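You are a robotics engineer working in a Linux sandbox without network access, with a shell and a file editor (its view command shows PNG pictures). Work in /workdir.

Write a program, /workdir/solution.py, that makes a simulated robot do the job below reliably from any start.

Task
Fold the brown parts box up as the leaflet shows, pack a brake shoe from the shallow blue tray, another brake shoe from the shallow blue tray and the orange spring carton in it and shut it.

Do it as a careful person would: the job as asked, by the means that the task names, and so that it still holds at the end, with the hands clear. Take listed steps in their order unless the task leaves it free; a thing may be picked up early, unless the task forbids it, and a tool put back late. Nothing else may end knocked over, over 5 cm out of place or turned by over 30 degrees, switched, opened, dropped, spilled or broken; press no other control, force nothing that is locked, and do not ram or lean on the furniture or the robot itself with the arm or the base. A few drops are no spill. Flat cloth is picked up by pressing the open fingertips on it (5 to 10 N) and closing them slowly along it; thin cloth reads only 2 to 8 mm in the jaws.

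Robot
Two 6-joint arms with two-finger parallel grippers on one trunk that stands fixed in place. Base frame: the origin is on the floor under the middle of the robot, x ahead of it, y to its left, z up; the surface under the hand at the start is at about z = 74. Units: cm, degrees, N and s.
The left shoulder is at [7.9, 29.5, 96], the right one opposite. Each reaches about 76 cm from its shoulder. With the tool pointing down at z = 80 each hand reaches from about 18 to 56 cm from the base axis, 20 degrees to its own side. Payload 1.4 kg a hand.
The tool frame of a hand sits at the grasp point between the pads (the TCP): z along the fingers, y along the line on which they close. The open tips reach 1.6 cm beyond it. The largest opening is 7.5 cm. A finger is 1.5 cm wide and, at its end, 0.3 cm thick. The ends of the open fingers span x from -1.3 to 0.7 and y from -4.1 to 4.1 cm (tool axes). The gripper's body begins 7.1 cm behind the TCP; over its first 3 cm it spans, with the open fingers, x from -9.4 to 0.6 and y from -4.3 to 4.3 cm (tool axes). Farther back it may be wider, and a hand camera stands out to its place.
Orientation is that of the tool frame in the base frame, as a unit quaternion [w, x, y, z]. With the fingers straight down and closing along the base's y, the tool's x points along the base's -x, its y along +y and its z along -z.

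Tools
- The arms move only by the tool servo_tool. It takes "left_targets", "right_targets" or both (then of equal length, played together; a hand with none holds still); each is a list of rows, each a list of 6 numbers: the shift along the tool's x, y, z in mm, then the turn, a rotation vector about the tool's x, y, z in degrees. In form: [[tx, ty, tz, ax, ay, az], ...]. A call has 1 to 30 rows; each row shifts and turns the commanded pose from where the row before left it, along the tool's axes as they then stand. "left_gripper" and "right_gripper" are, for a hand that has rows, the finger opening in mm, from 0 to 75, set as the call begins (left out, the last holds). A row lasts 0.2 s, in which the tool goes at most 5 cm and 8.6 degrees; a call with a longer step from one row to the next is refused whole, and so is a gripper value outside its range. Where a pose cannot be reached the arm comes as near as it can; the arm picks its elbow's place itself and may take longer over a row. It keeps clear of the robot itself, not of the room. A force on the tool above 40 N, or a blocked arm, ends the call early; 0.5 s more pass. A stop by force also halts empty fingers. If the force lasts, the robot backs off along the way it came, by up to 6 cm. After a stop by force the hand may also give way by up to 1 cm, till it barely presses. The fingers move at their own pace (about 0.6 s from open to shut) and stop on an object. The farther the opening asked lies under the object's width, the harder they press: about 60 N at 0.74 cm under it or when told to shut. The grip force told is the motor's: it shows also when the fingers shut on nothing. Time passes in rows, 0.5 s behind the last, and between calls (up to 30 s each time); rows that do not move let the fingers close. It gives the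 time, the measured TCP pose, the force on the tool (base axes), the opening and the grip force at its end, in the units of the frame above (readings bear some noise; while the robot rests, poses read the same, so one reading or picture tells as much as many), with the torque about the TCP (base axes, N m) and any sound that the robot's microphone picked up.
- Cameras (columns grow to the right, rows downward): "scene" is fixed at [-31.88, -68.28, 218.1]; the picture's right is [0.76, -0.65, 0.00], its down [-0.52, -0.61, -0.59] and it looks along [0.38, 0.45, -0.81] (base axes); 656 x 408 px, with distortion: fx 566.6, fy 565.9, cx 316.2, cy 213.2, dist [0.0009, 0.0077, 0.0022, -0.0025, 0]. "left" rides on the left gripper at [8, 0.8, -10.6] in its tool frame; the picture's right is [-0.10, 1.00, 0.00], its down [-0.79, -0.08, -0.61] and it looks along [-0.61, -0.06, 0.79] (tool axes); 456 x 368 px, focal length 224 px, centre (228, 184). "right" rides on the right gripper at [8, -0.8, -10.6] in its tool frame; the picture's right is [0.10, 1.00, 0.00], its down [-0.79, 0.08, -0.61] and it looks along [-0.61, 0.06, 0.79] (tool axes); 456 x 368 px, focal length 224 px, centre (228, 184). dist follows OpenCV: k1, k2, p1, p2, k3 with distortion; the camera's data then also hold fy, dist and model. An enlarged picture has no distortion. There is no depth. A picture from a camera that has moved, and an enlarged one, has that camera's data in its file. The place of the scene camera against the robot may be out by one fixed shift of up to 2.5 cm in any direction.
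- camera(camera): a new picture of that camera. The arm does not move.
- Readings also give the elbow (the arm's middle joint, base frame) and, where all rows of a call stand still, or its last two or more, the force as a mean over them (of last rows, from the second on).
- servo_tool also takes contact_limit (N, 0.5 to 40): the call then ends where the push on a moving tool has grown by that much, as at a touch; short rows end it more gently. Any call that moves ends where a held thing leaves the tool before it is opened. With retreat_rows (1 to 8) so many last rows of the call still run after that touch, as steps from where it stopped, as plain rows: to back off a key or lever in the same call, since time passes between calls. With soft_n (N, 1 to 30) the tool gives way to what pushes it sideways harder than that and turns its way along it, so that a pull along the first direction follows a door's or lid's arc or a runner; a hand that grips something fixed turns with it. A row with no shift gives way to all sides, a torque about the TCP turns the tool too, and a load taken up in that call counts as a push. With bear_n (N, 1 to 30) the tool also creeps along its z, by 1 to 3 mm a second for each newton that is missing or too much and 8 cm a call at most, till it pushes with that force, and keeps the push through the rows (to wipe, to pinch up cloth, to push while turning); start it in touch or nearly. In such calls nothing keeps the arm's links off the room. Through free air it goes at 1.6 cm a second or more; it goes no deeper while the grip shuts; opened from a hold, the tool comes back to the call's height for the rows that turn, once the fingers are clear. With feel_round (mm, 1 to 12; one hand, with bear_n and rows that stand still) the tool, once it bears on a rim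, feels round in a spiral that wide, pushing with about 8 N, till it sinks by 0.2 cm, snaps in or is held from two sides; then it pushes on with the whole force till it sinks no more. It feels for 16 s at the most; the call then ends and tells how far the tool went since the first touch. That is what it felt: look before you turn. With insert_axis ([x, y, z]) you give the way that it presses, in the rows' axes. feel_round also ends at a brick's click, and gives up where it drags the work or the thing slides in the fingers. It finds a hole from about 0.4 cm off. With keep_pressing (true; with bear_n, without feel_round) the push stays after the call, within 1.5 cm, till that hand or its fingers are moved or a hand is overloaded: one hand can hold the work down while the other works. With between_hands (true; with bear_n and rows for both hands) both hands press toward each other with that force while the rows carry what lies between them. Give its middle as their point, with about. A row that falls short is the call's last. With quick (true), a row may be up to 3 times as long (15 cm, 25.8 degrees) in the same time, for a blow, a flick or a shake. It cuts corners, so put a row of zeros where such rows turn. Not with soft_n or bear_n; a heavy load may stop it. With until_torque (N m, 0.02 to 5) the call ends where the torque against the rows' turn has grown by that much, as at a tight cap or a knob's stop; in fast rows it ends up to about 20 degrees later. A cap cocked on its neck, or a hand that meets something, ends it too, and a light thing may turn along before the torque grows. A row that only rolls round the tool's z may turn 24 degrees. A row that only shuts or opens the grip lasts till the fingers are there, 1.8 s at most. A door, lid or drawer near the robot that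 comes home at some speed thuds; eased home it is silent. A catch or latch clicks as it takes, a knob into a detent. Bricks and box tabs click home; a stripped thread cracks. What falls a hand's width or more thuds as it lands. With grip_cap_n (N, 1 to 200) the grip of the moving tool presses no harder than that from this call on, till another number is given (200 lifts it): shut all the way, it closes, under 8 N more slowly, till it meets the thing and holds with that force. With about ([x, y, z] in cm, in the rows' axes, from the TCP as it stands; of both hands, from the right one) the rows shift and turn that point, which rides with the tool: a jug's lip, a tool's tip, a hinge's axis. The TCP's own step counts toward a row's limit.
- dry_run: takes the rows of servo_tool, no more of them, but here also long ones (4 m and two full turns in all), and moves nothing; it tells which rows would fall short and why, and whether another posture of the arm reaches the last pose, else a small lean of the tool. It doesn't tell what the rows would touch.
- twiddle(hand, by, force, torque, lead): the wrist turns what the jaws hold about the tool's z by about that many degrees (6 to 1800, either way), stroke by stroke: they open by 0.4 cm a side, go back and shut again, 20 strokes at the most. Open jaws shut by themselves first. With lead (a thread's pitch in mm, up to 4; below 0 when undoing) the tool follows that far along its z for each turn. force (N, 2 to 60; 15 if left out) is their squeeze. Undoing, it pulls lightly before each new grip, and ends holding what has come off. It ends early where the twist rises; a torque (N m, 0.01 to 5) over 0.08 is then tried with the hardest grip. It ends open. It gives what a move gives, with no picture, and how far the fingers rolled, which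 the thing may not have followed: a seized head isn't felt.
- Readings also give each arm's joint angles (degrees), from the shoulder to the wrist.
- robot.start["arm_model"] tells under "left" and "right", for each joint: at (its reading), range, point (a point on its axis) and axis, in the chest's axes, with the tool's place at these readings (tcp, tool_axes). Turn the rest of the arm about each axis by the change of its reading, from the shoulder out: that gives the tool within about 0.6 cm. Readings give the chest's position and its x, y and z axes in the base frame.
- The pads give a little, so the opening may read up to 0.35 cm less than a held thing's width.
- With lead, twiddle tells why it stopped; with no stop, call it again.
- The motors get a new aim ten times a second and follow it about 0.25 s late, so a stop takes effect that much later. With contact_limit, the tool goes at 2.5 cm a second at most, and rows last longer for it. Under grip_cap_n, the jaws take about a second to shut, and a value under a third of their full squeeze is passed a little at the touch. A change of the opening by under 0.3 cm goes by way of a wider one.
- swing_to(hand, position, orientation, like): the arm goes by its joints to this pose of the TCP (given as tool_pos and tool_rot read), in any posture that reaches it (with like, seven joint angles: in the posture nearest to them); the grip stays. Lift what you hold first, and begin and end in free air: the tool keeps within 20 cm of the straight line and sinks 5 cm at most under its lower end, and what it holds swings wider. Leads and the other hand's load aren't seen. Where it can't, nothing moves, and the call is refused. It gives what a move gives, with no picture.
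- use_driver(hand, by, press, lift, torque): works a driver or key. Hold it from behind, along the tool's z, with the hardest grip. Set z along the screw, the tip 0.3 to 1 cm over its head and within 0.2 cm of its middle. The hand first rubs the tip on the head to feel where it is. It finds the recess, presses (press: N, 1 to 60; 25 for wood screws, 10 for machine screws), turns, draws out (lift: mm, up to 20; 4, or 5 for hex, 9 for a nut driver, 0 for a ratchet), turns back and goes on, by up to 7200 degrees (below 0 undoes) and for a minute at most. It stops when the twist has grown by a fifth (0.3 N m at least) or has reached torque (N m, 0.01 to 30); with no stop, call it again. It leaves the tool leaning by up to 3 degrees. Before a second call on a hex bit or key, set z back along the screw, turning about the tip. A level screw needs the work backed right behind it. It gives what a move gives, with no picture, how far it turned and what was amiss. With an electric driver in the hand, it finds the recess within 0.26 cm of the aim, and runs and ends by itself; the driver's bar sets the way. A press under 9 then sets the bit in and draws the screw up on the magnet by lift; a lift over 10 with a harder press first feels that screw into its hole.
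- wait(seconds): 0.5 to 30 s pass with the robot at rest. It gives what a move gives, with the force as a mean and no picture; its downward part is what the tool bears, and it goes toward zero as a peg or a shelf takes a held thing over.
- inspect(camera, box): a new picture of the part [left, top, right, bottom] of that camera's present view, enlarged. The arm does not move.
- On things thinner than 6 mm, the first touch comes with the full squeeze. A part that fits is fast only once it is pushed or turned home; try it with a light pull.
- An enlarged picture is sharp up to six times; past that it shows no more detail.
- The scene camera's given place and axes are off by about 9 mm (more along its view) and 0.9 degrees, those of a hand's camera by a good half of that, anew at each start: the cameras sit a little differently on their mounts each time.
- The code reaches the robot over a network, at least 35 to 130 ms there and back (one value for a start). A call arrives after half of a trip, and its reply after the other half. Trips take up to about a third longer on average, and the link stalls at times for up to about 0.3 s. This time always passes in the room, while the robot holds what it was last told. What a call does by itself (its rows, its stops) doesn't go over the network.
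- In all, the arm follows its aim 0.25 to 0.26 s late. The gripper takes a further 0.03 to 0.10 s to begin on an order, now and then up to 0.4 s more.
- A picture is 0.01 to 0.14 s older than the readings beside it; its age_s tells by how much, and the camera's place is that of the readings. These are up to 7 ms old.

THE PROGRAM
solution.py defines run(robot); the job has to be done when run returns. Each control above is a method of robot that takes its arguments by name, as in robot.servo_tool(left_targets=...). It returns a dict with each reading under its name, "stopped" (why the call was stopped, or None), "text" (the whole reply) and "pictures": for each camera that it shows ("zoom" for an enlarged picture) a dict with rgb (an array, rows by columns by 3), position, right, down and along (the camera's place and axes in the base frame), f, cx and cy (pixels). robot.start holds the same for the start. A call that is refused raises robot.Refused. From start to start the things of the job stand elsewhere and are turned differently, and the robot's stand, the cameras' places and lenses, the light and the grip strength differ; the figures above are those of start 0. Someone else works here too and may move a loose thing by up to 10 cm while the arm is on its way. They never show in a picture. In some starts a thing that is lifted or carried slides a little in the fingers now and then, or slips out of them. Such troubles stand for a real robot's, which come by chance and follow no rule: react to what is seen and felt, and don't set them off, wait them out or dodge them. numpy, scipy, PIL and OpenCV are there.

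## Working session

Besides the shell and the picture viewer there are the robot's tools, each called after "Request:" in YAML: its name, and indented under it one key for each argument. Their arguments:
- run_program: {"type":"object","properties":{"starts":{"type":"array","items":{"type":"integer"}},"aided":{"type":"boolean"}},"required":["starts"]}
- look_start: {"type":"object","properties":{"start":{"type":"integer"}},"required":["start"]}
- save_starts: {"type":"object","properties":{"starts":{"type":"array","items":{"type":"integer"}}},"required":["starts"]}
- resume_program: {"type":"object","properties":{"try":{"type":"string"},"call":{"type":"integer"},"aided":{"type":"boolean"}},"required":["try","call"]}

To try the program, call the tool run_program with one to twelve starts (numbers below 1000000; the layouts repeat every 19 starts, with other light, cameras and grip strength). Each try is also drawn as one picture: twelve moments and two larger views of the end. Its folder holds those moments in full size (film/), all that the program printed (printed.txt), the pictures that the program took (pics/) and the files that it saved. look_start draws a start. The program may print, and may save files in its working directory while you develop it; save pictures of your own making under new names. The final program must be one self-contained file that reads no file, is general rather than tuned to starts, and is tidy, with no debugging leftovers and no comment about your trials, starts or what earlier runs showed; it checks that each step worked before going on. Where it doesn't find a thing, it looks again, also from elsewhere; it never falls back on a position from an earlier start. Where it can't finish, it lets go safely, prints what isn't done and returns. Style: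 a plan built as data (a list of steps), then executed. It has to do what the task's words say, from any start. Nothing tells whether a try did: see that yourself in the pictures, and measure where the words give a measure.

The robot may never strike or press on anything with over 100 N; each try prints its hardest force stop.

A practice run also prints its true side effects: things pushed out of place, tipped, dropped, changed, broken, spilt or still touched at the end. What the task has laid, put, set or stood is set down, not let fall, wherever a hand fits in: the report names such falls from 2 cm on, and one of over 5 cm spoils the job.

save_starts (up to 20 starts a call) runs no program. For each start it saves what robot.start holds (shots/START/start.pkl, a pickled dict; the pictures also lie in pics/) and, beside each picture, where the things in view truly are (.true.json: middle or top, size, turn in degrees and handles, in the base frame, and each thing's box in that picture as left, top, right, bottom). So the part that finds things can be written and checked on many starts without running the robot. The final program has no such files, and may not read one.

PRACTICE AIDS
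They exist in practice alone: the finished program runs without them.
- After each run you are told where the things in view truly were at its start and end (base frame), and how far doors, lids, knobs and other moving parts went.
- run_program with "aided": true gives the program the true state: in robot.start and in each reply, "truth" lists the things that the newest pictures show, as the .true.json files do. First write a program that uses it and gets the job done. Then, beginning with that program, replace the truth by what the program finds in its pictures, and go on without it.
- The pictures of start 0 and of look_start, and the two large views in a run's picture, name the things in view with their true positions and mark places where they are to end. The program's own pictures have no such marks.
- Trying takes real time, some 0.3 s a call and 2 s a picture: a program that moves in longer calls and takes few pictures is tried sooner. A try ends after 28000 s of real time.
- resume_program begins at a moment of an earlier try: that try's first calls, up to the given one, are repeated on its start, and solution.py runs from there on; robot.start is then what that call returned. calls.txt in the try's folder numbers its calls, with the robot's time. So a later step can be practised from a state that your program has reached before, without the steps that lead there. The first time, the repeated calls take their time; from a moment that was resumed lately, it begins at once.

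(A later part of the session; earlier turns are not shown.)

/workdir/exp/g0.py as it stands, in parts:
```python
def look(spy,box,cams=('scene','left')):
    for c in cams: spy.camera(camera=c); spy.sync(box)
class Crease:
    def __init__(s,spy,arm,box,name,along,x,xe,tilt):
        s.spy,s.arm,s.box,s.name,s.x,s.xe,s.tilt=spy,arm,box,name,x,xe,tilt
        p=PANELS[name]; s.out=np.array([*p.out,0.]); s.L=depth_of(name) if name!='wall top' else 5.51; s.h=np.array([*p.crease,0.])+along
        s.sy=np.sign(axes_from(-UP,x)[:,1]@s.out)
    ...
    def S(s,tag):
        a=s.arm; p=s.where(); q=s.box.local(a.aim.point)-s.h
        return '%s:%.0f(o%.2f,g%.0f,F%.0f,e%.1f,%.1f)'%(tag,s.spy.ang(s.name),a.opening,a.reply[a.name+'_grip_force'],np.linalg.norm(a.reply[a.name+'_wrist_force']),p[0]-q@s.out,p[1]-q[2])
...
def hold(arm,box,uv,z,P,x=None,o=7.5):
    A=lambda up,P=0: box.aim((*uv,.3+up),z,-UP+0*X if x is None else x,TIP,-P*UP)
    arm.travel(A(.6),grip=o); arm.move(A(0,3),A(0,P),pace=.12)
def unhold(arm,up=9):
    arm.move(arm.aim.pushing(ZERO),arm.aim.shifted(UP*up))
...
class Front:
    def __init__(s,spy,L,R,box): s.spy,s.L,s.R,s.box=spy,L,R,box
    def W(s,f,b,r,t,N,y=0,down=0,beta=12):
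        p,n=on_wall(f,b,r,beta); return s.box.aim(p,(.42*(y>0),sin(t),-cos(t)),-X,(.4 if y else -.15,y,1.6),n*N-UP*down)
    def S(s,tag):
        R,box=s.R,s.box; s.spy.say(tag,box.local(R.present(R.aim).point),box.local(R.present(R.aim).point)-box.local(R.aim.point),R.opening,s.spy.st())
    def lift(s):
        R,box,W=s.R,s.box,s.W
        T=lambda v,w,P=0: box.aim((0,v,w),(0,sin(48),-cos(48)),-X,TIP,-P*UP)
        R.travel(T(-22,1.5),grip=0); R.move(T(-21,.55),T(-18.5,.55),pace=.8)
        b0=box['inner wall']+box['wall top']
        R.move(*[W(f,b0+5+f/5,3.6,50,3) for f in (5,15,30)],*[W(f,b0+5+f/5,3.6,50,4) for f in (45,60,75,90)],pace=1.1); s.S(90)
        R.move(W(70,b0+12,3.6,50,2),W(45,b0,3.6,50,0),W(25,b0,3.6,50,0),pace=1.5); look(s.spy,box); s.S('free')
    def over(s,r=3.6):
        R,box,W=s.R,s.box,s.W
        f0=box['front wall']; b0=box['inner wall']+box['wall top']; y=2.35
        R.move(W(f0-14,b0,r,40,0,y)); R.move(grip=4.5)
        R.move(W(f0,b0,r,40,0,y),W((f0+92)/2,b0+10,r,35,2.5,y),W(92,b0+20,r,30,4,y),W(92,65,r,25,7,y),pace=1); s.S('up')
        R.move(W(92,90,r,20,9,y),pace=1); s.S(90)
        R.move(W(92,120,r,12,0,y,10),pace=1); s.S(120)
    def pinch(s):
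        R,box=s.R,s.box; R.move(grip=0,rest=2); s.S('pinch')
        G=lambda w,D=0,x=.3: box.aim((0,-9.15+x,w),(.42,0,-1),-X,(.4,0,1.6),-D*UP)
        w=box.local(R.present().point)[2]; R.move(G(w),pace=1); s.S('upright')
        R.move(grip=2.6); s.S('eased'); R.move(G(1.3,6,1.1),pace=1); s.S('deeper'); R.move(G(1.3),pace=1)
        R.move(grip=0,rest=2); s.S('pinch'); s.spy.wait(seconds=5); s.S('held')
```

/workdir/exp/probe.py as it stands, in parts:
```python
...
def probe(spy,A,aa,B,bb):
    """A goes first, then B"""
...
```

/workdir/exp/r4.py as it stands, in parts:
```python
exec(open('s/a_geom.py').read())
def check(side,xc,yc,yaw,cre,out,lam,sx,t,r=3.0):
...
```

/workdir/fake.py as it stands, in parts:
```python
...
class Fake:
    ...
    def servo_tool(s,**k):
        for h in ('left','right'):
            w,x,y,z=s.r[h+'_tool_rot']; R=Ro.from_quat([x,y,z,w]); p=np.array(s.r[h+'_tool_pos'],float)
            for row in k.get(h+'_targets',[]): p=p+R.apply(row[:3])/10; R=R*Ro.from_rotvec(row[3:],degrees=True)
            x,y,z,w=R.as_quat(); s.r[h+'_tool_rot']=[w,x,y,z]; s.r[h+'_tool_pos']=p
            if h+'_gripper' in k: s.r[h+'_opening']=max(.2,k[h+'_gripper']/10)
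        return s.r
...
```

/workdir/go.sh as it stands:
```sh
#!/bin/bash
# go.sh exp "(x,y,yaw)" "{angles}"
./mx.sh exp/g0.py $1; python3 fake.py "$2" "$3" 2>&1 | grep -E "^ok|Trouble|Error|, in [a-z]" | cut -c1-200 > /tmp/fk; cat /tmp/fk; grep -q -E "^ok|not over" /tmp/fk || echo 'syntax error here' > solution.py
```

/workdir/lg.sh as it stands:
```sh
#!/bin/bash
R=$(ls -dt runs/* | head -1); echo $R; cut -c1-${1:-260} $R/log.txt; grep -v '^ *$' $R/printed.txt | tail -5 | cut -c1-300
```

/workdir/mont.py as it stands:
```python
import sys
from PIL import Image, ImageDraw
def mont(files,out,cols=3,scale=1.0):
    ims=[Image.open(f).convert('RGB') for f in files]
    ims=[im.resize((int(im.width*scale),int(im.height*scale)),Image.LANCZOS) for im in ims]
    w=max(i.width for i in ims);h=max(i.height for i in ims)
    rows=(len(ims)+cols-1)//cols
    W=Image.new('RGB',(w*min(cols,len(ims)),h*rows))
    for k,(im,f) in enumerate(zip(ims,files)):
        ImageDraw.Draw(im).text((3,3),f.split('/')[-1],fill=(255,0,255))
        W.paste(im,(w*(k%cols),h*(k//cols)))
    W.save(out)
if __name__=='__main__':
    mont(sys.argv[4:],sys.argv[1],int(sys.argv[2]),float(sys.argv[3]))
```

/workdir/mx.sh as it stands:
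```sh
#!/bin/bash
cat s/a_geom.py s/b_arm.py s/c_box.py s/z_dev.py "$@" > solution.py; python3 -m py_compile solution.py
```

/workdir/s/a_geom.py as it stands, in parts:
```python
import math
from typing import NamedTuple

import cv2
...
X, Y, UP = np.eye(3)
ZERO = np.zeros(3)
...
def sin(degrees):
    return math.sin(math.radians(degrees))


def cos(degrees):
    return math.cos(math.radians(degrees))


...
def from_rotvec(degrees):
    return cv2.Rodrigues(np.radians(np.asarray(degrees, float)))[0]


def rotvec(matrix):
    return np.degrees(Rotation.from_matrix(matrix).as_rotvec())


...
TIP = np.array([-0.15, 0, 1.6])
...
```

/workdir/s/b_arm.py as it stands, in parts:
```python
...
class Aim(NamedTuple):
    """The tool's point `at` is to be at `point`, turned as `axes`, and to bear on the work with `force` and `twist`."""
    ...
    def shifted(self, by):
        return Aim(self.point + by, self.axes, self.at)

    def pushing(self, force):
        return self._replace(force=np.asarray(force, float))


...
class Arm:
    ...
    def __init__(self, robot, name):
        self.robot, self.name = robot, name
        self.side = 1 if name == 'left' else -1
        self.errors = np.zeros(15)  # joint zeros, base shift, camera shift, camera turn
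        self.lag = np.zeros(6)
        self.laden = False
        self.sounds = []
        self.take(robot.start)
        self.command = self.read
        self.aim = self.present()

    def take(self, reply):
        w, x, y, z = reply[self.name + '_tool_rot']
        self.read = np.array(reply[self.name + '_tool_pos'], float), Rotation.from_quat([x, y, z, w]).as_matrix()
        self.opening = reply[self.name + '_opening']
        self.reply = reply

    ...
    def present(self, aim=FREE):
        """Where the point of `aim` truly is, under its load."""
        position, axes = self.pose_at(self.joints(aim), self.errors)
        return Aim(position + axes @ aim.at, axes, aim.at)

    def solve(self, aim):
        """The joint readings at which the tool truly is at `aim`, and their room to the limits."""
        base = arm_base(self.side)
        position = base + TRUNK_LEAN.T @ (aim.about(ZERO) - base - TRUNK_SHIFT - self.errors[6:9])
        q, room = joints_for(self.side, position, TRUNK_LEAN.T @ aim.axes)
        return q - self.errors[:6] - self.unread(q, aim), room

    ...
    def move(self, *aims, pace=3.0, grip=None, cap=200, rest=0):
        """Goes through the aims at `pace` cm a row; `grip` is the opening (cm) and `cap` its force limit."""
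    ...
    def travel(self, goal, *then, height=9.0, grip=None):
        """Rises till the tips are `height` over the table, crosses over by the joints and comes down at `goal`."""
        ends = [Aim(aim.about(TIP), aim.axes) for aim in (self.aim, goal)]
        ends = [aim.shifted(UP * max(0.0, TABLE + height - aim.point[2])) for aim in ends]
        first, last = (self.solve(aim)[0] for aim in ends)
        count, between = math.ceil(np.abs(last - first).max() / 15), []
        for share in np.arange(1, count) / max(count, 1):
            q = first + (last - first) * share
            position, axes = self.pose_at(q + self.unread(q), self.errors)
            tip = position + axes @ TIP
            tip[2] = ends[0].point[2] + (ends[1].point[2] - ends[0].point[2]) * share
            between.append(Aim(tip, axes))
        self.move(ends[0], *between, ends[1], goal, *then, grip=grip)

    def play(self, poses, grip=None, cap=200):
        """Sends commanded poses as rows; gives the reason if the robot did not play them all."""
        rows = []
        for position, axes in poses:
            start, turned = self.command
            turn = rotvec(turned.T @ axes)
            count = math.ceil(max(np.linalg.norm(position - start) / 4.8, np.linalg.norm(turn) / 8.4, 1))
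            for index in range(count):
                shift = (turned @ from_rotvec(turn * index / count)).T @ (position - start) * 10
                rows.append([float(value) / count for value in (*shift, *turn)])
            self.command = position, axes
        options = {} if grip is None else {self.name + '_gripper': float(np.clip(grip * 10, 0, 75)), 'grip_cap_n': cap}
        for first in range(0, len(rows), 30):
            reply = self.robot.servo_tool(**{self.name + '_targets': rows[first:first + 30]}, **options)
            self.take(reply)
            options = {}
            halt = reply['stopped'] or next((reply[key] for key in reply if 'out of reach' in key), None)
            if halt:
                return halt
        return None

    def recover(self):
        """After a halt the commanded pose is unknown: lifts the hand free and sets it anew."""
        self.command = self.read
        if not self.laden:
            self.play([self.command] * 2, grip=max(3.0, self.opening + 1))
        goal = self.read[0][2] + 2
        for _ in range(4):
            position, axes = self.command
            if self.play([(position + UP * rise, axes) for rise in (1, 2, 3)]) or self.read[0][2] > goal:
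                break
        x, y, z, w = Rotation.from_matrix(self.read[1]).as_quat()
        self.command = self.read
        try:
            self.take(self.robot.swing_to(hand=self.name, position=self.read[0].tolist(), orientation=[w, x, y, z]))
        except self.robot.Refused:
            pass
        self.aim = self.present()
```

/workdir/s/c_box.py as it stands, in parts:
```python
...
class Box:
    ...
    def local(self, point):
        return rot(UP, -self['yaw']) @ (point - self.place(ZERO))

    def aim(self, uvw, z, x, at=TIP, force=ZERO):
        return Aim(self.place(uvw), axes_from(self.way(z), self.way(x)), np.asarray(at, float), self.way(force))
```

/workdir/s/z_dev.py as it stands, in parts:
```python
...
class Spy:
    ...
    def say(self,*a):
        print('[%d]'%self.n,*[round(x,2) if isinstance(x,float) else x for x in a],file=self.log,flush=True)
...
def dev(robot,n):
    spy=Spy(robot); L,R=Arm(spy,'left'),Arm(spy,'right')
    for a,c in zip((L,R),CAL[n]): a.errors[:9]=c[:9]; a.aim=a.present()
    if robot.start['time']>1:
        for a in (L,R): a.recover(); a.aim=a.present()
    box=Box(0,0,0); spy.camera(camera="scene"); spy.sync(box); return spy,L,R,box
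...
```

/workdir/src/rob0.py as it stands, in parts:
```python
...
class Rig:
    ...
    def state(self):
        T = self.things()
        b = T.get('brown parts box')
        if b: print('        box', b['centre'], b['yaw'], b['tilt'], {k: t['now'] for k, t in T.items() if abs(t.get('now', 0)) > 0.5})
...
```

```bash
cd /workdir && ./lg.sh 250; ls runs/066_start12 runs/066_start12/pics | tail -40; ls start0/pics v | head -80
```

```text
runs/066_start12
[15] CHECKPOINT
[24] right front ear [39.3, 20.2, 74.4] 1.0 t2 lfe= 4.8 29.0 -> [39.3, 20.2, 74.2] 1.0 t0 lfe=-18 lbe=85 IW=21 BW?=-2 LS=88 rbe=88 rfe=4 RS=87
[32] right front ear [39.3, 20.3, 74.2] 1.0 t0 lfe= 4.4 146.3 -> [39.3, 20.3, 74.2] 1.0 t0 lfe=-18 lbe=85 IW=21 LS=88 rbe=88 rfe=84 RS=86
[45] left front ear [39.2, 20.3, 74.1] 1.0 t0 lfe= 36.5 95.3 -> [39.2, 20.3, 74.1] 1.0 t0 lfe=48 lbe=85 IW=21 LS=85 rbe=88 rfe=84 RS=86
[53] left front ear [39.2, 20.3, 74.1] 1.0 t0 lfe= 48.1 133.5 -> [40.0, 20.7, 74.1] 7.0 t0 lfe=79 lbe=85 IW=21 LS=83 rbe=88 rfe=84 RS=86
[56] CHECKPOINT
[61] 90 [-0.17 -6.22  8.66] [-0.17  0.43  0.02] 0.0 [40.0, 20.7, 74.1] 7.0 t0 lfe=91 lbe=85 WT=8 IW=40 FW=90 LS=81 rbe=88 rfe=90 RS=86
[64] free [ -0.03 -16.88   5.14] [-0.04  0.08 -0.01] 0.0 [40.0, 20.7, 74.1] 7.0 t0 lfe=79 lbe=85 IW=24 FW=44 LS=81 rbe=88 rfe=87 RS=86
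[67] up [-0.25 -5.69  6.97] [-0.25 -0.14 -0.48] 4.54 [40.0, 20.7, 74.1] 7.0 t0 lfe=92 lbe=85 WT=15 IW=62 FW=91 LS=81 rbe=88 rfe=92 RS=86
[68] 90 [-0.21 -5.79  5.11] [-0.21 -0.58 -0.82] 4.58 [40.0, 20.7, 74.1] 7.0 t0 lfe=91 lbe=85 WT=12 IW=98 FW=90 LS=81 rbe=88 rfe=90 RS=86
[69] 120 [-0.19 -5.81  4.79] [-0.19 -0.13  0.66] 4.6 [40.0, 20.7, 74.1] 7.0 t0 lfe=91 lbe=85 WT=13 IW=103 FW=91 LS=82 rbe=88 rfe=92 RS=86
[70] pinch [-0.12 -5.67  4.7 ] [-0.12  0.01  0.57] 2.3 [40.0, 20.7, 74.1] 7.0 t0 lfe=90 lbe=85 WT=16 IW=115 FW=90 LS=83 rbe=88 rfe=90 RS=86
[71] upright [-0.15 -8.37  4.04] [-0.15  0.48 -0.04] 1.77 [40.0, 20.7, 74.1] 7.0 t0 lfe=90 lbe=85 WT=29 IW=118 FW=90 LS=85 rbe=88 rfe=90 RS=86
[72] eased [ 0.01 -8.21  4.52] [0.01 0.64 0.44] 2.66 [40.0, 20.7, 74.1] 7.0 t0 lfe=89 lbe=85 WT=18 IW=110 FW=87 LS=86 rbe=88 rfe=89 RS=86
[73] deeper [ 0.06 -7.92  2.4 ] [0.06 0.13 1.1 ] 2.6 [40.0, 20.7, 74.1] 7.0 t0 lfe=90 lbe=85 WT=25 IW=125 FW=90 LS=86 rbe=88 rfe=90 RS=86
[75] pinch [ 0.22 -8.98  2.21] [ 0.22 -0.13  0.91] 0.83 [40.0, 20.7, 74.1] 7.0 t0 lfe=90 lbe=85 WT=56 IW=123 FW=91 LS=88 rbe=88 rfe=90 RS=88
[76] held [ 0.22 -8.98  2.21] [ 0.22 -0.13  0.91] 0.83 [40.0, 20.7, 74.1] 7.0 t0 lfe=90 lbe=85 WT=57 IW=122 FW=91 LS=88 rbe=88 rfe=90 RS=88
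211_left.json
211_left.png
213_scene.json
213_scene.png
214_left.json
214_left.png
223_scene.json
223_scene.png
224_left.json
224_left.png
232_scene.json
232_scene.png
233_left.json
233_left.png
236_scene.json
236_scene.png
237_right.json
237_right.png
246_scene.json
246_scene.png
247_left.json
247_left.png
255_scene.json
255_scene.png
256_left.json
256_left.png
258_scene.json
258_scene.png
259_left.json
259_left.png
266_scene.json
266_scene.png
267_left.json
267_left.png
282_scene.json
282_scene.png
283_right.json
283_right.png
284_left.json
284_left.png
start0/pics:
000_left.json
000_left.png
000_right.json
000_right.png
000_scene.json
000_scene.png

v:
a.png
b.png
```

View /workdir/start0/pics/000_scene.png

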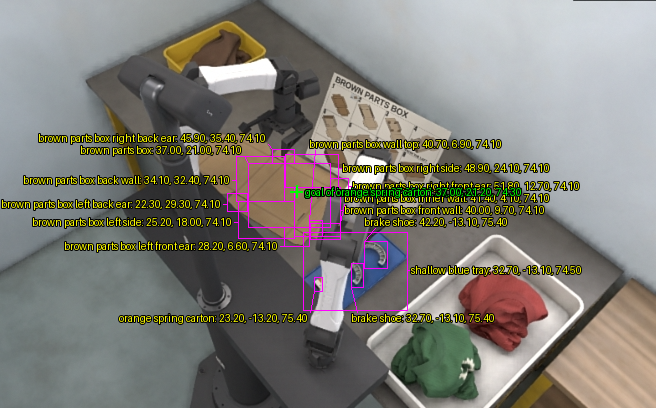

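```bash
cd /workdir && python3 mont.py v/a.png 3 1.3 runs/066_start12/pics/282_scene.png runs/066_start12/pics/283_right.png runs/066_start12/pics/284_left.png; ls runs/066_start12 runs/066_start12/film; python3 - <<'E'
import json
t=json.load(open('/workdir/shots/12/pics/000_scene.true.json'))
print(json.dumps(t)[:3500])
E
```

```text
runs/066_start12:
calls.txt
film
film.png
log.txt
pics
printed.txt
solution.py

runs/066_start12/film:
00_312s.png
01_327s.png
02_329s.png
03_351s.png
04_372s.png
05_381s.png
06_402s.png
07_425s.png
08_427s.png
09_448s.png
10_472s.png
11_475s.png
{"time_s": 0.0, "things": [{"name": "brown parts box", "centre": [33.1, 17.9, 74.1], "size": [19.3, 18.3, 0.3], "yaw": -4.0, "tilt": 0, "foot_top_z": [74.0, 74.3], "box": [268, 120, 341, 172]}, {"name": "brake shoe", "centre": [37.2, -21.4, 75.4], "size": [9.5, 5.0, 2.0], "yaw": 109.0, "tilt": 0, "foot_top_z": [74.4, 76.4]}, {"name": "brown parts box inside", "top": [33.1, 18.1, 74.3], "size": [16.6, 14.6], "yaw": -4.0}, {"name": "brake shoe", "centre": [46.3, -18.7, 75.4], "size": [9.5, 5.0, 2.0], "yaw": 102.0, "tilt": 0, "foot_top_z": [74.4, 76.4], "box": [371, 222, 402, 259]}, {"name": "orange spring carton", "centre": [55.4, -16.1, 75.4], "size": [7.5, 4.0, 2.0], "yaw": 102.0, "tilt": 0, "foot_top_z": [74.4, 76.4], "box": [401, 212, 432, 245]}, {"name": "green t-shirt", "centre": [35.5, -53.3, 79.3], "corners": [[24.6, -58.1, 82.7], [44.9, -60.4, 74.7], [43.3, -46.5, 77.8], [25.6, -45.9, 76.7]], "top_z": 86.8, "own_corners": [[42.1, -52.4, 74.6], [40.9, -49.8, 74.5], [44.2, -53.5, 74.5], [37.7, -42.7, 79.8]], "lies_open": 0.11, "neck": [32.3, -49.6, 84.7], "box": [319, 359, 438, 428]}, {"name": "brown parts box front wall", "centre": [32.4, 6.2, 74.1], "moves": "turns", "axis": [-1.0, 0.07, 0.0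], "pivot": [32.5, 8.8, 74.1], "now": -0.0, "shut_open": [90.0, 0.0], "box": [277, 166, 345, 187]}, {"name": "large white tub", "centre": [48.5, -54.0, 78.2], "size": [30.0, 53.0, 8.5], "yaw": -90.0, "tilt": 0, "foot_top_z": [74.0, 82.5], "box": [292, 286, 634, 429]}, {"name": "brown parts box wall top", "centre": [32.2, 3.3, 74.1], "moves": "turns", "axis": [-1.0, 0.07, 0.0], "pivot": [32.2, 3.7, 74.1], "now": -0.0, "shut_open": [90.0, 0.0], "box": [278, 181, 344, 189]}, {"name": "brown parts box inner wall", "centre": [32.0, 0.5, 74.1], "handles": [[31.9, -1.2, 74.1]], "moves": "turns", "axis": [-1.0, 0.07, 0.0], "pivot": [32.1, 3.0, 74.1], "now": -0.0, "shut_open": [90.0, 0.0], "box": [280, 182, 346, 203]}, {"name": "brown parts box left side", "centre": [20.9, 18.7, 74.1], "moves": "turns", "axis": [0.07, 1.0, 0.0], "pivot": [23.5, 18.5, 74.1], "now": 0.0, "shut_open": [90.0, 0.0], "box": [251, 127, 271, 168]}, {"name": "brown parts box right front ear", "centre": [44.5, 5.4, 74.1], "handles": [[44.0, 3.1, 74.1]], "moves": "turns", "axis": [-1.0, 0.07, 0.0], "pivot": [44.8, 8.3, 74.1], "now": -0.0, "shut_open": [90.0, 0.0], "box": [342, 163, 361, 182]}, {"name": "brown parts box right side", "centre": [45.3, 17.1, 74.1], "moves": "turns", "axis": [-0.07, -1.0, 0.0], "pivot": [42.8, 17.3, 74.1], "now": 0.0, "shut_open": [90.0, 0.0], "box": [332, 120, 359, 166]}, {"name": "brown parts box back wall", "centre": [33.9, 29.6, 74.1], "moves": "turns", "axis": [1.0, -0.07, 0.0], "pivot": [33.7, 27.0, 74.1], "now": -0.0, "shut_open": [90.0, 0.0], "box": [267, 109, 332, 126]}, {"name": "red t-shirt", "centre": [59.3, -53.4, 79.3], "corners": [[51.9, -63.4, 76.7], [64.2, -64.4, 82.7], [66.5, -44.1, 74.7], [52.5, -45.7, 77.8]], "top_z": 86.8, "own_corners": [[58.4, -46.9, 74.6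], [55.8, -48.1, 74.5], [59.5, -44.8, 74.5], [48.7, -51.3, 79.8]], "lies_open": 0.11, "neck": [55.6, -56.7, 84.7], "box": [448, 325, 574, 429]}, {"name": "brown parts box left back ear", "centre": [21.7, 30.4, 74.1], "handles": [[22.9, 32.5, 74.1]], "moves": "turns", "axis": [1.0, -0.07, 0.0], "pivot": [21.5, 27.5, 74.1], "now": 0.0, "shut_open": [90.0, 0.0], "box": [251, 114, 267, 129]}]}
```

View /workdir/v/a.png

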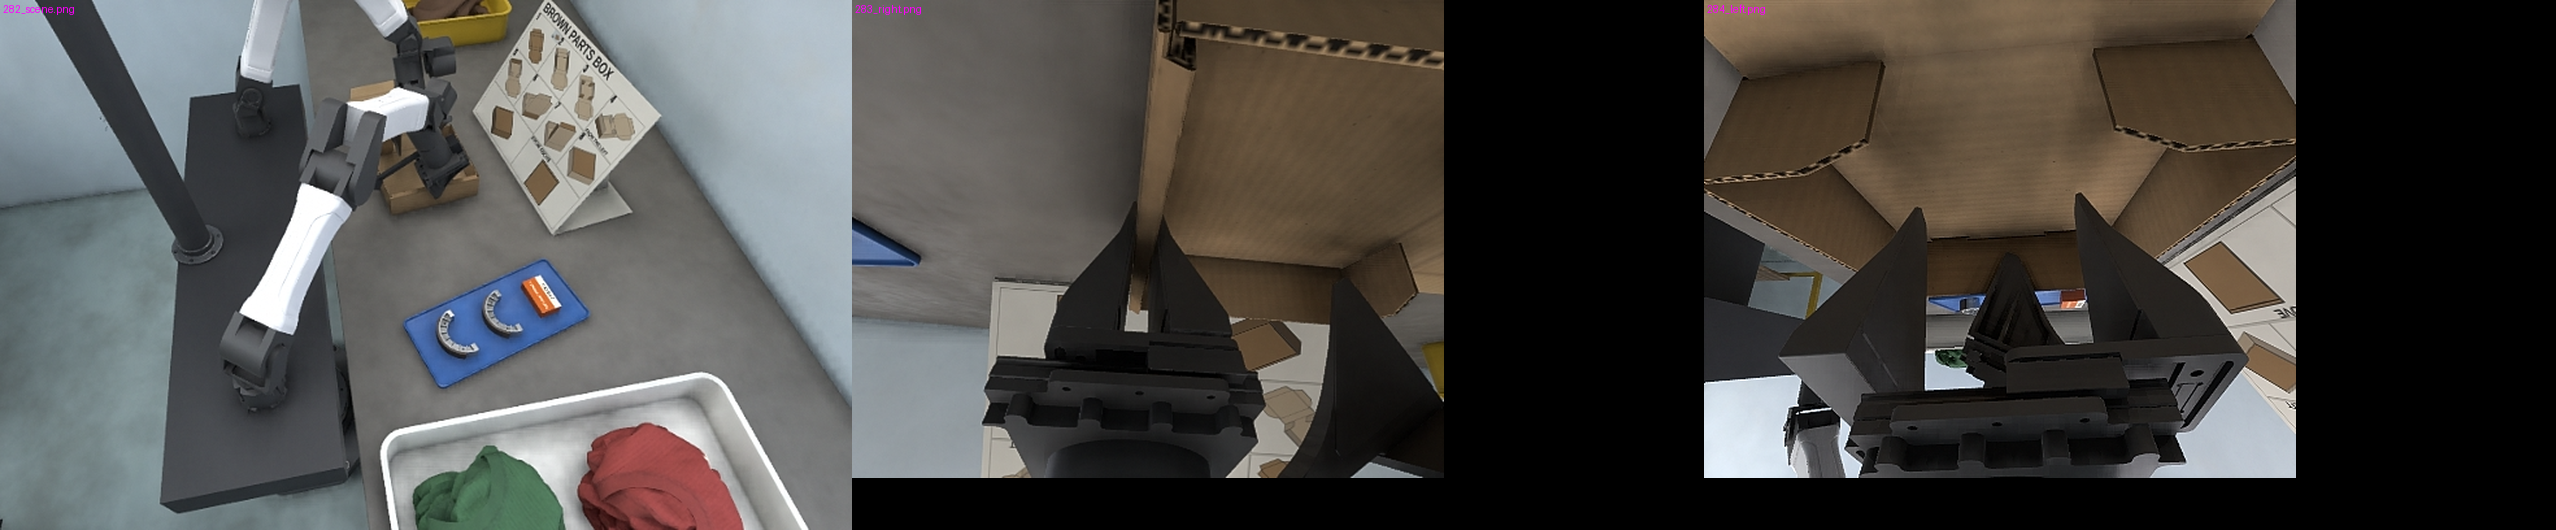

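```bash
cd /workdir && cat fake.py exp/probe.py; python3 - <<'E'
s=open('exp/g0.py').read()
s=s.replace("def __init__(s,spy,L,R,box): s.spy,s.L,s.R,s.box=spy,L,R,box","def __init__(s,spy,L,R,box,u=0): s.spy,s.L,s.R,s.box,s.u=spy,L,R,box,u")
s=s.replace("return s.box.aim(p,(.42*(y>0)","return s.box.aim(p+X*s.u*(y>0),(.42*(y>0)")
s=s.replace("G=lambda w,D=0,x=.3: box.aim((0,-9.15+x,w)","G=lambda w,D=0,x=.3: box.aim((s.u,-9.15+x,w)")
s+='''
    def seat(s,u=6.5):
        L,R,box=s.L,s.R,s.box
        A=lambda w,P=0: box.aim((u,-8.65,w),(0,-.1,-1),Y,TIP,-P*UP)
        unhold(L,7); L.move(A(7)); R.move(grip=0,cap=10,rest=2); s.S('relax')
        L.move(A(6.2),pace=.5); L.move(A(5.7,3),pace=.12)
        for P in (10,16,22,28):
            L.move(A(5.5,P),pace=.5,rest=2); s.S(P); s.spy.say('  L',box.local(L.present(L.aim).point),L.reply['left_wrist_force'])
        R.move(grip=2.6); s.S('open'); unhold(L,3); s.S('off')
        R.move(R.aim.shifted(UP*7)); look(s.spy,box,('scene','right','left')); s.S('free')
'''
open('exp/g0.py','w').write(s)
E
cat > exp/h7.py <<'E'
def main(robot):
    spy,L,R,box=dev(robot,12)
    look(spy,box)
    hold(L,box,(0,3.5),(0,-sin(30),-cos(30)),16)
    F=Front(spy,L,R,box,-3); F.lift(); F.over(); F.pinch(); L.move(L.aim.pushing(ZERO),L.aim.shifted(UP)); L.move(grip=0); F.seat()
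E
./go.sh exp/h7.py "(40,20.7,7)" "{'inner wall':21}"; sed -n 210,224p runs/066_start12/calls.txt | cut -c1-150
```

```text
"""offline check of reach: a robot that follows every command"""
import sys,pickle,json,numpy as np
from scipy.spatial.transform import Rotation as Ro
class Refused(Exception): pass
class Fake:
    Refused=Refused
    def __init__(s,n,box,ang):
        s.start=pickle.load(open(f'shots/{n}/start.pkl','rb')); s.r=dict(s.start)
        s.r['truth']=s.start['truth']=[dict(name='brown parts box',centre=[*box[:2],74.1],yaw=box[2],tilt=0)]+[dict(name=k,now=v,pivot=[*box[:2],0]) for k,v in ang.items()]
        s.r['stopped']=None
    def camera(s,**k): return s.r
    swing_to=wait=camera
    def servo_tool(s,**k):
        for h in ('left','right'):
            w,x,y,z=s.r[h+'_tool_rot']; R=Ro.from_quat([x,y,z,w]); p=np.array(s.r[h+'_tool_pos'],float)
            for row in k.get(h+'_targets',[]): p=p+R.apply(row[:3])/10; R=R*Ro.from_rotvec(row[3:],degrees=True)
            x,y,z,w=R.as_quat(); s.r[h+'_tool_rot']=[w,x,y,z]; s.r[h+'_tool_pos']=p
            if h+'_gripper' in k: s.r[h+'_opening']=max(.2,k[h+'_gripper']/10)
        return s.r
if __name__=='__main__':
    import solution
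    solution.main(Fake(12,eval(sys.argv[1]),eval(sys.argv[2]))); print('ok')
def cmdpose(arm,aim):
    q,room=arm.solve(aim)
    if room<0: return None
    c=Chain(arm.side,q+Chain(arm.side,q).torques(aim.at,aim.force)/STIFFNESS); return c.position,c.axes
def longrows(arm,aims):
    p,R=arm.command; rows=[]
    for a in aims:
        c=cmdpose(arm,a)
        if c is None: return None
        rows.append([float(v) for v in (*(R.T@(c[0]-p)*10),*rotvec(R.T@c[1]))]); p,R=c
    return rows
def probe(spy,A,aa,B,bb):
    """A goes first, then B"""
    ra,rb=longrows(A,aa),longrows(B,bb)
    if ra is None or rb is None: return ' -'
    z=[[0.]*6]
    t=spy.r.dry_run(**{A.name+'_targets':ra+z*len(rb),B.name+'_targets':z*len(ra)+rb})['text']
    import re
    open('raw.txt','a').write(t.replace('\n',' | ')+'\n')
    m=re.search(r'short.*?rows? (\d+)(.{0,70})',t,re.S)
    return ' .' if not m else '%d%s'%(int(m.group(1))-len(ra),'o' if 'other' in m.group(2) else 'b' if 'body' in m.group(2) else '?')
ok
210 413.3 s servo_tool
211 422.0 s wait
212 425.0 s servo_tool
213 427.0 s servo_tool
214 427.1 s camera
215 427.3 s camera
216 429.1 s servo_tool
217 429.2 s camera
218 429.3 s camera
219 431.7 s servo_tool
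220 434.3 s servo_tool
221 438.2 s servo_tool
222 440.0 s servo_tool
223 444.8 s servo_tool
224 447.8 s servo_tool
```

Request:
resume_program:
  try: "066_start12"
  call: 218
  aided: true

```text
start 12: the program ran to its end; ended at 476 s after 32 calls; force stops 0; side effects: kit box inner is still touched; picture: runs/067_start12/film.png
truly, at the start (base frame, cm): brown parts box middle [33.1, 17.9, 74.1], turned -4.0 degrees; brake shoe middle [37.2, -21.4, 75.4], turned 109.0 degrees; brown parts box inside top [33.1, 18.1, 74.3], turned -4.0 degrees; brake shoe middle [46.3, -18.7, 75.4], turned 102.0 degrees; orange spring carton middle [55.4, -16.1, 75.4], turned 102.0 degrees; green t-shirt middle [35.5, -53.3, 79.3], its own corners (two of the hem, then the upper outer ends) [[42.1, -52.4, 74.6], [40.9, -49.8, 74.5], [44.2, -53.5, 74.5], [37.7, -42.7, 79.8]], the middle of its top edge [32.3, -49.6, 84.7], 11% lying open; brown parts box front wall middle [32.4, 6.2, 74.1], turned to -0.0 degrees (shut 90.0, open 0.0); large white tub middle [48.5, -54.0, 78.2], turned -90.0 degrees; brown parts box wall top middle [32.2, 3.3, 74.1], turned to -0.0 degrees (shut 90.0, open 0.0); brown parts box inner wall middle [32.0, 0.5, 74.1], turned to -0.0 degrees (shut 90.0, open 0.0); brown parts box left side middle [20.9, 18.7, 74.1], turned to 0.0 degrees (shut 90.0, open 0.0); brown parts box right front ear middle [44.5, 5.4, 74.1], turned to -0.0 degrees (shut 90.0, open 0.0); brown parts box right side middle [45.3, 17.1, 74.1], turned to 0.0 degrees (shut 90.0, open 0.0); brown parts box back wall middle [33.9, 29.6, 74.1], turned to -0.0 degrees (shut 90.0, open 0.0); red t-shirt middle [59.3, -53.4, 79.3], its own corners (two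 of the hem, then the upper outer ends) [[58.4, -46.9, 74.6], [55.8, -48.1, 74.5], [59.5, -44.8, 74.5], [48.7, -51.3, 79.8]], the middle of its top edge [55.6, -56.7, 84.7], 11% lying open; brown parts box left back ear middle [21.7, 30.4, 74.1], turned to 0.0 degrees (shut 90.0, open 0.0)
truly, at the end (base frame, cm): brown parts box middle [39.9, 22.9, 74.1], turned 6.0 degrees; brake shoe middle [37.2, -21.4, 75.4], turned 109.0 degrees; brown parts box inside top [39.8, 23.1, 74.3], turned 6.0 degrees; brake shoe middle [46.3, -18.7, 75.4], turned 102.0 degrees; orange spring carton middle [55.4, -16.1, 75.4], turned 102.0 degrees; brown parts box inner wall middle [40.9, 13.1, 80.4], turned to 78.5 degrees (shut 90.0, open 0.0); brown parts box wall top middle [41.1, 11.1, 78.9], turned to 12.0 degrees (shut 90.0, open 0.0); brown parts box front wall middle [41.0, 12.5, 76.3], turned to 58.9 degrees (shut 90.0, open 0.0); brown parts box left front ear middle [34.0, 13.2, 76.9], turned to 85.8 degrees (shut 90.0, open 0.0); brown parts box left back ear middle [32.0, 31.2, 76.9], turned to 85.3 degrees (shut 90.0, open 0.0); brown parts box back wall middle [38.6, 34.6, 74.1], turned to 0.0 degrees (shut 90.0, open 0.0); brown parts box right back ear middle [45.8, 32.6, 76.9], turned to 87.5 degrees (shut 90.0, open 0.0); brown parts box left side middle [30.1, 21.9, 76.7], turned to 86.6 degrees (shut 90.0, open 0.0); brown parts box right side middle [49.6, 24.0, 76.7], turned to 86.6 degrees (shut 90.0, open 0.0); brown parts box right front ear middle [47.7, 14.7, 76.9], turned to 86.8 degrees (shut 90.0, open 0.0); brown parts box lid middle [37.4, 45.7, 74.1], turned to -0.0 degrees (shut 90.0, open 0.0)
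truly, parts that move: brown parts box front wall turns from 90 (shut) to 0 (open) degrees: -0 at the start, -0.3 to 90.6 on the way, 58.9 at the end; brown parts box wall top turns from 90 (shut) to 0 (open) degrees: -0 at the start, -0.8 to 27.5 on the way, 12 at the end; brown parts box inner wall turns from 90 (shut) to 0 (open) degrees: -0 at the start, -0 to 125.9 on the way, 78.5 at the end; brown parts box left side turns from 90 (shut) to 0 (open) degrees: 0 at the start, 0 to 89.1 on the way, 86.6 at the end; brown parts box right front ear turns from 90 (shut) to 0 (open) degrees: -0 at the start, -25.2 to 146.3 on the way, 86.8 at the end; brown parts box right side turns from 90 (shut) to 0 (open) degrees: 0 at the start, 0 to 90.8 on the way, 86.6 at the end; brown parts box back wall turns from 90 (shut) to 0 (open) degrees: -0 at the start, -1.6 to 0.7 on the way, 0 at the end; brown parts box left back ear turns from 90 (shut) to 0 (open) degrees: 0 at the start, 0 to 85.4 on the way, 85.3 at the end
```

```bash
cd /workdir && ./lg.sh 200 | sed -E 's/ (lbe|rbe|lfe|rfe)\??=[0-9-]+//g'
```

```text
runs/067_start12
[14] 90 [-0.08 -6.27  8.72] [-0.08  0.38  0.09] 0.01 [40.0, 20.7, 74.1] 7.0 t0 LS=81 RS=86 FW=90 WT=8 IW=39
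[17] free [ -0.03 -16.96   5.13] [-0.03  0.   -0.02] 0.01 [40.0, 20.7, 74.1] 7.0 t0 LS=81 RS=86 FW=44 IW=24
[20] up [-3.15 -5.72  7.01] [-0.15 -0.17 -0.45] 4.45 [40.0, 20.7, 74.1] 7.0 t0 LS=81 RS=86 FW=91 WT=15 IW=62
[21] 90 [-3.08 -5.83  5.22] [-0.08 -0.62 -0.71] 4.46 [40.0, 20.7, 74.1] 7.0 t0 LS=81 RS=86 FW=90 WT=13 IW=98
[22] 120 [-3.09 -5.87  4.81] [-0.09 -0.19  0.69] 4.45 [40.0, 20.7, 74.1] 7.0 t0 LS=81 RS=86 FW=91 WT=13 IW=102
[23] pinch [-3.05 -5.73  4.8 ] [-0.05 -0.06  0.67] 2.24 [40.0, 20.7, 74.1] 7.0 t0 LS=83 RS=86 FW=90 WT=16 IW=115
[24] upright [-3.06 -8.4   4.11] [-0.06  0.45 -0.09] 1.76 [40.0, 20.7, 74.1] 7.0 t0 LS=85 RS=86 FW=90 WT=28 IW=118
[25] eased [-2.9  -8.22  4.48] [0.1  0.63 0.28] 2.64 [40.0, 20.7, 74.1] 7.0 t0 LS=86 RS=86 FW=88 WT=17 IW=111
[26] deeper [-2.84 -7.91  2.33] [0.16 0.14 1.03] 2.63 [40.0, 20.7, 74.1] 7.0 t0 LS=86 RS=86 FW=90 WT=25 IW=126
[27]    call servo_tool stopped in row 2 (right hand): the held thing left the tool; the comma [37.98, 12.68, 78.28] [-0.7, -1.4, 0.8] 2.63 [40.0, 20.6, 74.2] 7.0 t0 LS=86 RS=87 F
TROUBLE the right arm was halted: stopped in row 2 (right hand): the held thing left the tool; the commanded pose is now the measured one [('run', 419), ('main', 560), ('pinch', 544), ('move', 231)]
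```

```bash
cd /workdir && python3 - <<'E'
s=open('s/b_arm.py').read()
a=s.index('    def play(self'); b=s.index('    def recover(self')
s=s[:a]+'''    def play(self, poses, grip=None, cap=200):
        """Sends commanded poses as rows; gives the reason if the robot did not play them all."""
        rows, goals = [], []
        for goal, (position, axes) in enumerate(poses):
            start, turned = self.command
            turn = rotvec(turned.T @ axes)
            count = math.ceil(max(np.linalg.norm(position - start) / 4.8, np.linalg.norm(turn) / 8.4, 1))
            for index in range(count):
                shift = (turned @ from_rotvec(turn * index / count)).T @ (position - start) * 10
                rows.append([float(value) / count for value in (*shift, *turn)])
                goals.append(goal)
            self.command = position, axes
        options = {} if grip is None else {self.name + '_gripper': float(np.clip(grip * 10, 0, 75)), 'grip_cap_n': cap}
        for first in range(0, len(rows), 30):
            reply = self.robot.servo_tool(**{self.name + '_targets': rows[first:first + 30]}, **options)
            self.take(reply)
            halt = reply['stopped'] or next((reply[key] for key in reply if 'out of reach' in key), None)
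            if halt and 'left the tool' in halt and not self.laden:
                row = re.search(r'row (\\d+)', halt)
                self.command, self.in_step = self.read, False
                return self.play(poses[goals[min(first + int(row.group(1)) - 1 if row else first, len(goals) - 1)]:],
                                 grip if options else None, cap)
            if halt:
                return halt
            options = {}
        return None

    def resync(self):
        """Makes the commanded pose known again."""
        x, y, z, w = Rotation.from_matrix(self.read[1]).as_quat()
        try:
            reply = self.robot.swing_to(hand=self.name, position=self.read[0].tolist(), orientation=[w, x, y, z])
        except self.robot.Refused:
            return
        self.command, self.in_step = self.read, True
        self.take(reply)

'''+s[b:]
a=s.index("        x, y, z, w = Rotation.from_matrix(self.read[1]).as_quat()\n        self.command = self.read\n")
s=s[:a]+"        self.command, self.in_step = self.read, False\n        self.resync()\n        self.aim = self.present()\n"
s=s.replace("self.laden = False\n","self.laden = False\n        self.in_step = True\n")
s=s.replace("        first, last = (self.solve(aim)[0] for aim in ends)\n","        if not self.in_step:\n            self.move(ends[0])\n            self.resync()\n        first, last = (self.solve(aim)[0] for aim in ends)\n")
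open('s/b_arm.py','w').write(s)
s=open('s/a_geom.py').read().replace('import math\n','import math\nimport re\n'); open('s/a_geom.py','w').write(s)
E
./go.sh exp/h7.py "(40,20.7,7)" "{'inner wall':21}"
```

```text
ok
```

Request:
resume_program:
  try: "066_start12"
  call: 218
  aided: true

```text
start 12: the program ran to its end; ended at 488 s after 37 calls; force stops 0; side effects: kit box front is still touched; kit box inner is still touched; picture: runs/068_start12/film.png
truly, at the start (base frame, cm): brown parts box middle [33.1, 17.9, 74.1], turned -4.0 degrees; brake shoe middle [37.2, -21.4, 75.4], turned 109.0 degrees; brown parts box inside top [33.1, 18.1, 74.3], turned -4.0 degrees; brake shoe middle [46.3, -18.7, 75.4], turned 102.0 degrees; orange spring carton middle [55.4, -16.1, 75.4], turned 102.0 degrees; green t-shirt middle [35.5, -53.3, 79.3], its own corners (two of the hem, then the upper outer ends) [[42.1, -52.4, 74.6], [40.9, -49.8, 74.5], [44.2, -53.5, 74.5], [37.7, -42.7, 79.8]], the middle of its top edge [32.3, -49.6, 84.7], 11% lying open; brown parts box front wall middle [32.4, 6.2, 74.1], turned to -0.0 degrees (shut 90.0, open 0.0); large white tub middle [48.5, -54.0, 78.2], turned -90.0 degrees; brown parts box wall top middle [32.2, 3.3, 74.1], turned to -0.0 degrees (shut 90.0, open 0.0); brown parts box inner wall middle [32.0, 0.5, 74.1], turned to -0.0 degrees (shut 90.0, open 0.0); brown parts box left side middle [20.9, 18.7, 74.1], turned to 0.0 degrees (shut 90.0, open 0.0); brown parts box right front ear middle [44.5, 5.4, 74.1], turned to -0.0 degrees (shut 90.0, open 0.0); brown parts box right side middle [45.3, 17.1, 74.1], turned to 0.0 degrees (shut 90.0, open 0.0); brown parts box back wall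 middle [33.9, 29.6, 74.1], turned to -0.0 degrees (shut 90.0, open 0.0); red t-shirt middle [59.3, -53.4, 79.3], its own corners (two of the hem, then the upper outer ends) [[58.4, -46.9, 74.6], [55.8, -48.1, 74.5], [59.5, -44.8, 74.5], [48.7, -51.3, 79.8]], the middle of its top edge [55.6, -56.7, 84.7], 11% lying open; brown parts box left back ear middle [21.7, 30.4, 74.1], turned to 0.0 degrees (shut 90.0, open 0.0)
truly, at the end (base frame, cm): brown parts box middle [40.0, 20.7, 74.2], turned 7.0 degrees; brake shoe middle [37.2, -21.4, 75.4], turned 109.0 degrees; brown parts box inside top [40.0, 20.9, 74.3], turned 7.0 degrees; brake shoe middle [46.3, -18.7, 75.4], turned 102.0 degrees; orange spring carton middle [55.4, -16.1, 75.4], turned 102.0 degrees; brown parts box inner wall middle [41.0, 12.2, 77.1], turned to 121.5 degrees (shut 90.0, open 0.0); brown parts box front wall middle [41.1, 11.6, 76.7], turned to 90.6 degrees (shut 90.0, open 0.0); brown parts box wall top middle [41.1, 11.9, 79.4], turned to 57.8 degrees (shut 90.0, open 0.0); brown parts box left front ear middle [34.3, 11.1, 76.8], turned to 90.0 degrees (shut 90.0, open 0.0); brown parts box right front ear middle [47.8, 12.7, 76.8], turned to 90.0 degrees (shut 90.0, open 0.0); brown parts box left back ear middle [32.1, 28.9, 76.8], turned to 85.3 degrees (shut 90.0, open 0.0); brown parts box right back ear middle [45.8, 30.4, 76.8], turned to 87.5 degrees (shut 90.0, open 0.0); brown parts box left side middle [30.4, 19.5, 76.7], turned to 87.9 degrees (shut 90.0, open 0.0); brown parts box back wall middle [38.7, 32.3, 74.2], turned to -0.0 degrees (shut 90.0, open 0.0); brown parts box right side middle [49.7, 21.8, 76.7], turned to 87.9 degrees (shut 90.0, open 0.0); brown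 parts box lid middle [37.3, 43.5, 74.2], turned to -0.1 degrees (shut 90.0, open 0.0)
truly, parts that move: brown parts box front wall turns from 90 (shut) to 0 (open) degrees: -0 at the start, -0 to 90.6 on the way, 90.6 at the end; brown parts box wall top turns from 90 (shut) to 0 (open) degrees: -0 at the start, -0.6 to 57.8 on the way, 57.8 at the end; brown parts box inner wall turns from 90 (shut) to 0 (open) degrees: -0 at the start, -0 to 125.8 on the way, 121.5 at the end; brown parts box left side turns from 90 (shut) to 0 (open) degrees: 0 at the start, 0 to 87.9 on the way, 87.9 at the end; brown parts box right front ear turns from 90 (shut) to 0 (open) degrees: -0 at the start, -0 to 91.7 on the way, 90 at the end; brown parts box right side turns from 90 (shut) to 0 (open) degrees: 0 at the start, 0 to 87.9 on the way, 87.9 at the end; brown parts box back wall turns from 90 (shut) to 0 (open) degrees: -0 at the start, -0 to 0.1 on the way, -0 at the end; brown parts box left back ear turns from 90 (shut) to 0 (open) degrees: 0 at the start, 0 to 85.3 on the way, 85.3 at the end
```

```bash
cd /workdir && ./lg.sh 220 | sed -E 's/ (lbe|rbe|lfe|rfe)\??=[0-9-]+//g' | tail -n +10
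```

```text
[26] deeper [-2.74 -8.07  2.12] [ 0.26 -0.02  0.82] 2.66 [40.0, 20.7, 74.1] 7.0 t0 LS=87 RS=87 FW=90 WT=26 IW=126
[28] pinch [-2.75 -8.95  1.97] [ 0.25 -0.1   0.67] 0.79 [40.0, 20.7, 74.1] 7.0 t0 LS=88 RS=88 FW=91 WT=56 IW=123
[29] held [-2.75 -8.95  1.97] [ 0.25 -0.1   0.67] 0.79 [40.0, 20.7, 74.1] 7.0 t0 LS=88 RS=88 FW=91 WT=57 IW=122
TROUBLE the left arm was halted: row 1 (row 1: the arm would meet the other arm; short by 2.7 cm and 6.0 degrees) [('run', 435), ('main', 576), ('seat', 566), ('move', 233)]
```

```bash
cd /workdir && sed -i 's/torques(aim.at,aim.force)/torques(aim)/' exp/probe.py && cat > exp/p8.py <<'E'
def main(robot):
    spy,L,R,box=dev(robot,12)
    look(spy,box); L.move(Aim(np.array([36,32,90.]),L.aim.axes))
    for bx in ((40,20.7,7),(36,16,0)):
      box.state.update(zip(('x','y','yaw'),bx))
      for uR,lean in ((-3,.42),(-6,.42),(-3,.75),(5,.42)):
        G=lambda w: box.aim((uR,-8.85,w),(lean,0,-1),-X,(.4,0,1.6))
        for uL in ((7,3) if uR<0 else (-7,)):
            row=[]
            for xn,x in (('+Y',Y),('-Y',-Y),('-X+Y',Y-X),('-X-Y',-X-Y)):
                row.append(xn)
                for z in ((0,-.1,-1),(0,-.45,-1),(-.35,-.1,-1),(-.3,-.35,-1),(.3,-.35,-1)):
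                    A=lambda w,P=0: box.aim((uL,-8.65,w),z,x,TIP,-P*UP)
                    row.append(probe(spy,R,[G(9),G(2)],L,[A(9).shifted(8*Y),A(8),A(5.5,24)]))
            spy.say(bx,uR,lean,uL,*row)
E
./mx.sh exp/g0.py exp/probe.py exp/p8.py
```

```text
(no output)
```

Request:
resume_program:
  try: "066_start12"
  call: 218
  aided: true

```text
start 12: the program ran to its end; ended at 465 s after 239 calls; force stops 0; side effects: none; picture: runs/069_start12/film.png
truly, at the start (base frame, cm): brown parts box middle [33.1, 17.9, 74.1], turned -4.0 degrees; brake shoe middle [37.2, -21.4, 75.4], turned 109.0 degrees; brown parts box inside top [33.1, 18.1, 74.3], turned -4.0 degrees; brake shoe middle [46.3, -18.7, 75.4], turned 102.0 degrees; orange spring carton middle [55.4, -16.1, 75.4], turned 102.0 degrees; green t-shirt middle [35.5, -53.3, 79.3], its own corners (two of the hem, then the upper outer ends) [[42.1, -52.4, 74.6], [40.9, -49.8, 74.5], [44.2, -53.5, 74.5], [37.7, -42.7, 79.8]], the middle of its top edge [32.3, -49.6, 84.7], 11% lying open; brown parts box front wall middle [32.4, 6.2, 74.1], turned to -0.0 degrees (shut 90.0, open 0.0); large white tub middle [48.5, -54.0, 78.2], turned -90.0 degrees; brown parts box wall top middle [32.2, 3.3, 74.1], turned to -0.0 degrees (shut 90.0, open 0.0); brown parts box inner wall middle [32.0, 0.5, 74.1], turned to -0.0 degrees (shut 90.0, open 0.0); brown parts box left side middle [20.9, 18.7, 74.1], turned to 0.0 degrees (shut 90.0, open 0.0); brown parts box right front ear middle [44.5, 5.4, 74.1], turned to -0.0 degrees (shut 90.0, open 0.0); brown parts box right side middle [45.3, 17.1, 74.1], turned to 0.0 degrees (shut 90.0, open 0.0); brown parts box back wall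 middle [33.9, 29.6, 74.1], turned to -0.0 degrees (shut 90.0, open 0.0); red t-shirt middle [59.3, -53.4, 79.3], its own corners (two of the hem, then the upper outer ends) [[58.4, -46.9, 74.6], [55.8, -48.1, 74.5], [59.5, -44.8, 74.5], [48.7, -51.3, 79.8]], the middle of its top edge [55.6, -56.7, 84.7], 11% lying open; brown parts box left back ear middle [21.7, 30.4, 74.1], turned to 0.0 degrees (shut 90.0, open 0.0)
truly, at the end (base frame, cm): brown parts box middle [40.0, 20.7, 74.1], turned 7.0 degrees; brake shoe middle [37.2, -21.4, 75.4], turned 109.0 degrees; brown parts box inside top [39.9, 20.9, 74.3], turned 7.0 degrees; brake shoe middle [46.3, -18.7, 75.4], turned 102.0 degrees; orange spring carton middle [55.4, -16.1, 75.4], turned 102.0 degrees; brown parts box left front ear middle [34.0, 10.5, 77.0], turned to 79.0 degrees (shut 90.0, open 0.0); brown parts box left side middle [30.1, 19.5, 76.7], turned to 82.9 degrees (shut 90.0, open 0.0); brown parts box front wall middle [41.4, 9.0, 74.2], turned to 0.1 degrees (shut 90.0, open 0.0); brown parts box left back ear middle [31.8, 28.8, 77.0], turned to 85.3 degrees (shut 90.0, open 0.0); brown parts box wall top middle [41.7, 6.2, 74.2], turned to -0.6 degrees (shut 90.0, open 0.0); brown parts box inner wall middle [42.0, 3.5, 75.0], turned to 21.0 degrees (shut 90.0, open 0.0); brown parts box back wall middle [38.6, 32.3, 74.2], turned to 0.1 degrees (shut 90.0, open 0.0); brown parts box right back ear middle [45.8, 30.4, 76.9], turned to 87.6 degrees (shut 90.0, open 0.0); brown parts box right front ear middle [47.9, 12.5, 76.9], turned to 84.3 degrees (shut 90.0, open 0.0); brown parts box lid middle [37.2, 43.5, 74.2], turned to -0.1 degrees (shut 90.0, open 0.0); brown parts box left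 lid wing middle [26.1, 42.5, 74.2], turned to 0.3 degrees (shut 90.0, open 0.0)
truly, parts that move: brown parts box front wall turns from 90 (shut) to 0 (open) degrees: -0 at the start, -0 to 0.1 on the way, 0.1 at the end; brown parts box wall top turns from 90 (shut) to 0 (open) degrees: -0 at the start, -0.6 to -0 on the way, -0.6 at the end; brown parts box inner wall turns from 90 (shut) to 0 (open) degrees: -0 at the start, -0 to 21 on the way, 21 at the end; brown parts box left side turns from 90 (shut) to 0 (open) degrees: 0 at the start, 0 to 82.9 on the way, 82.9 at the end; brown parts box right front ear turns from 90 (shut) to 0 (open) degrees: -0 at the start, -0 to 84.3 on the way, 84.3 at the end; brown parts box right side turns from 90 (shut) to 0 (open) degrees: 0 at the start, 0 to 85.9 on the way, 85.9 at the end; brown parts box back wall turns from 90 (shut) to 0 (open) degrees: -0 at the start, -0 to 0.1 on the way, 0.1 at the end; brown parts box left back ear turns from 90 (shut) to 0 (open) degrees: 0 at the start, 0 to 85.3 on the way, 85.3 at the end
```

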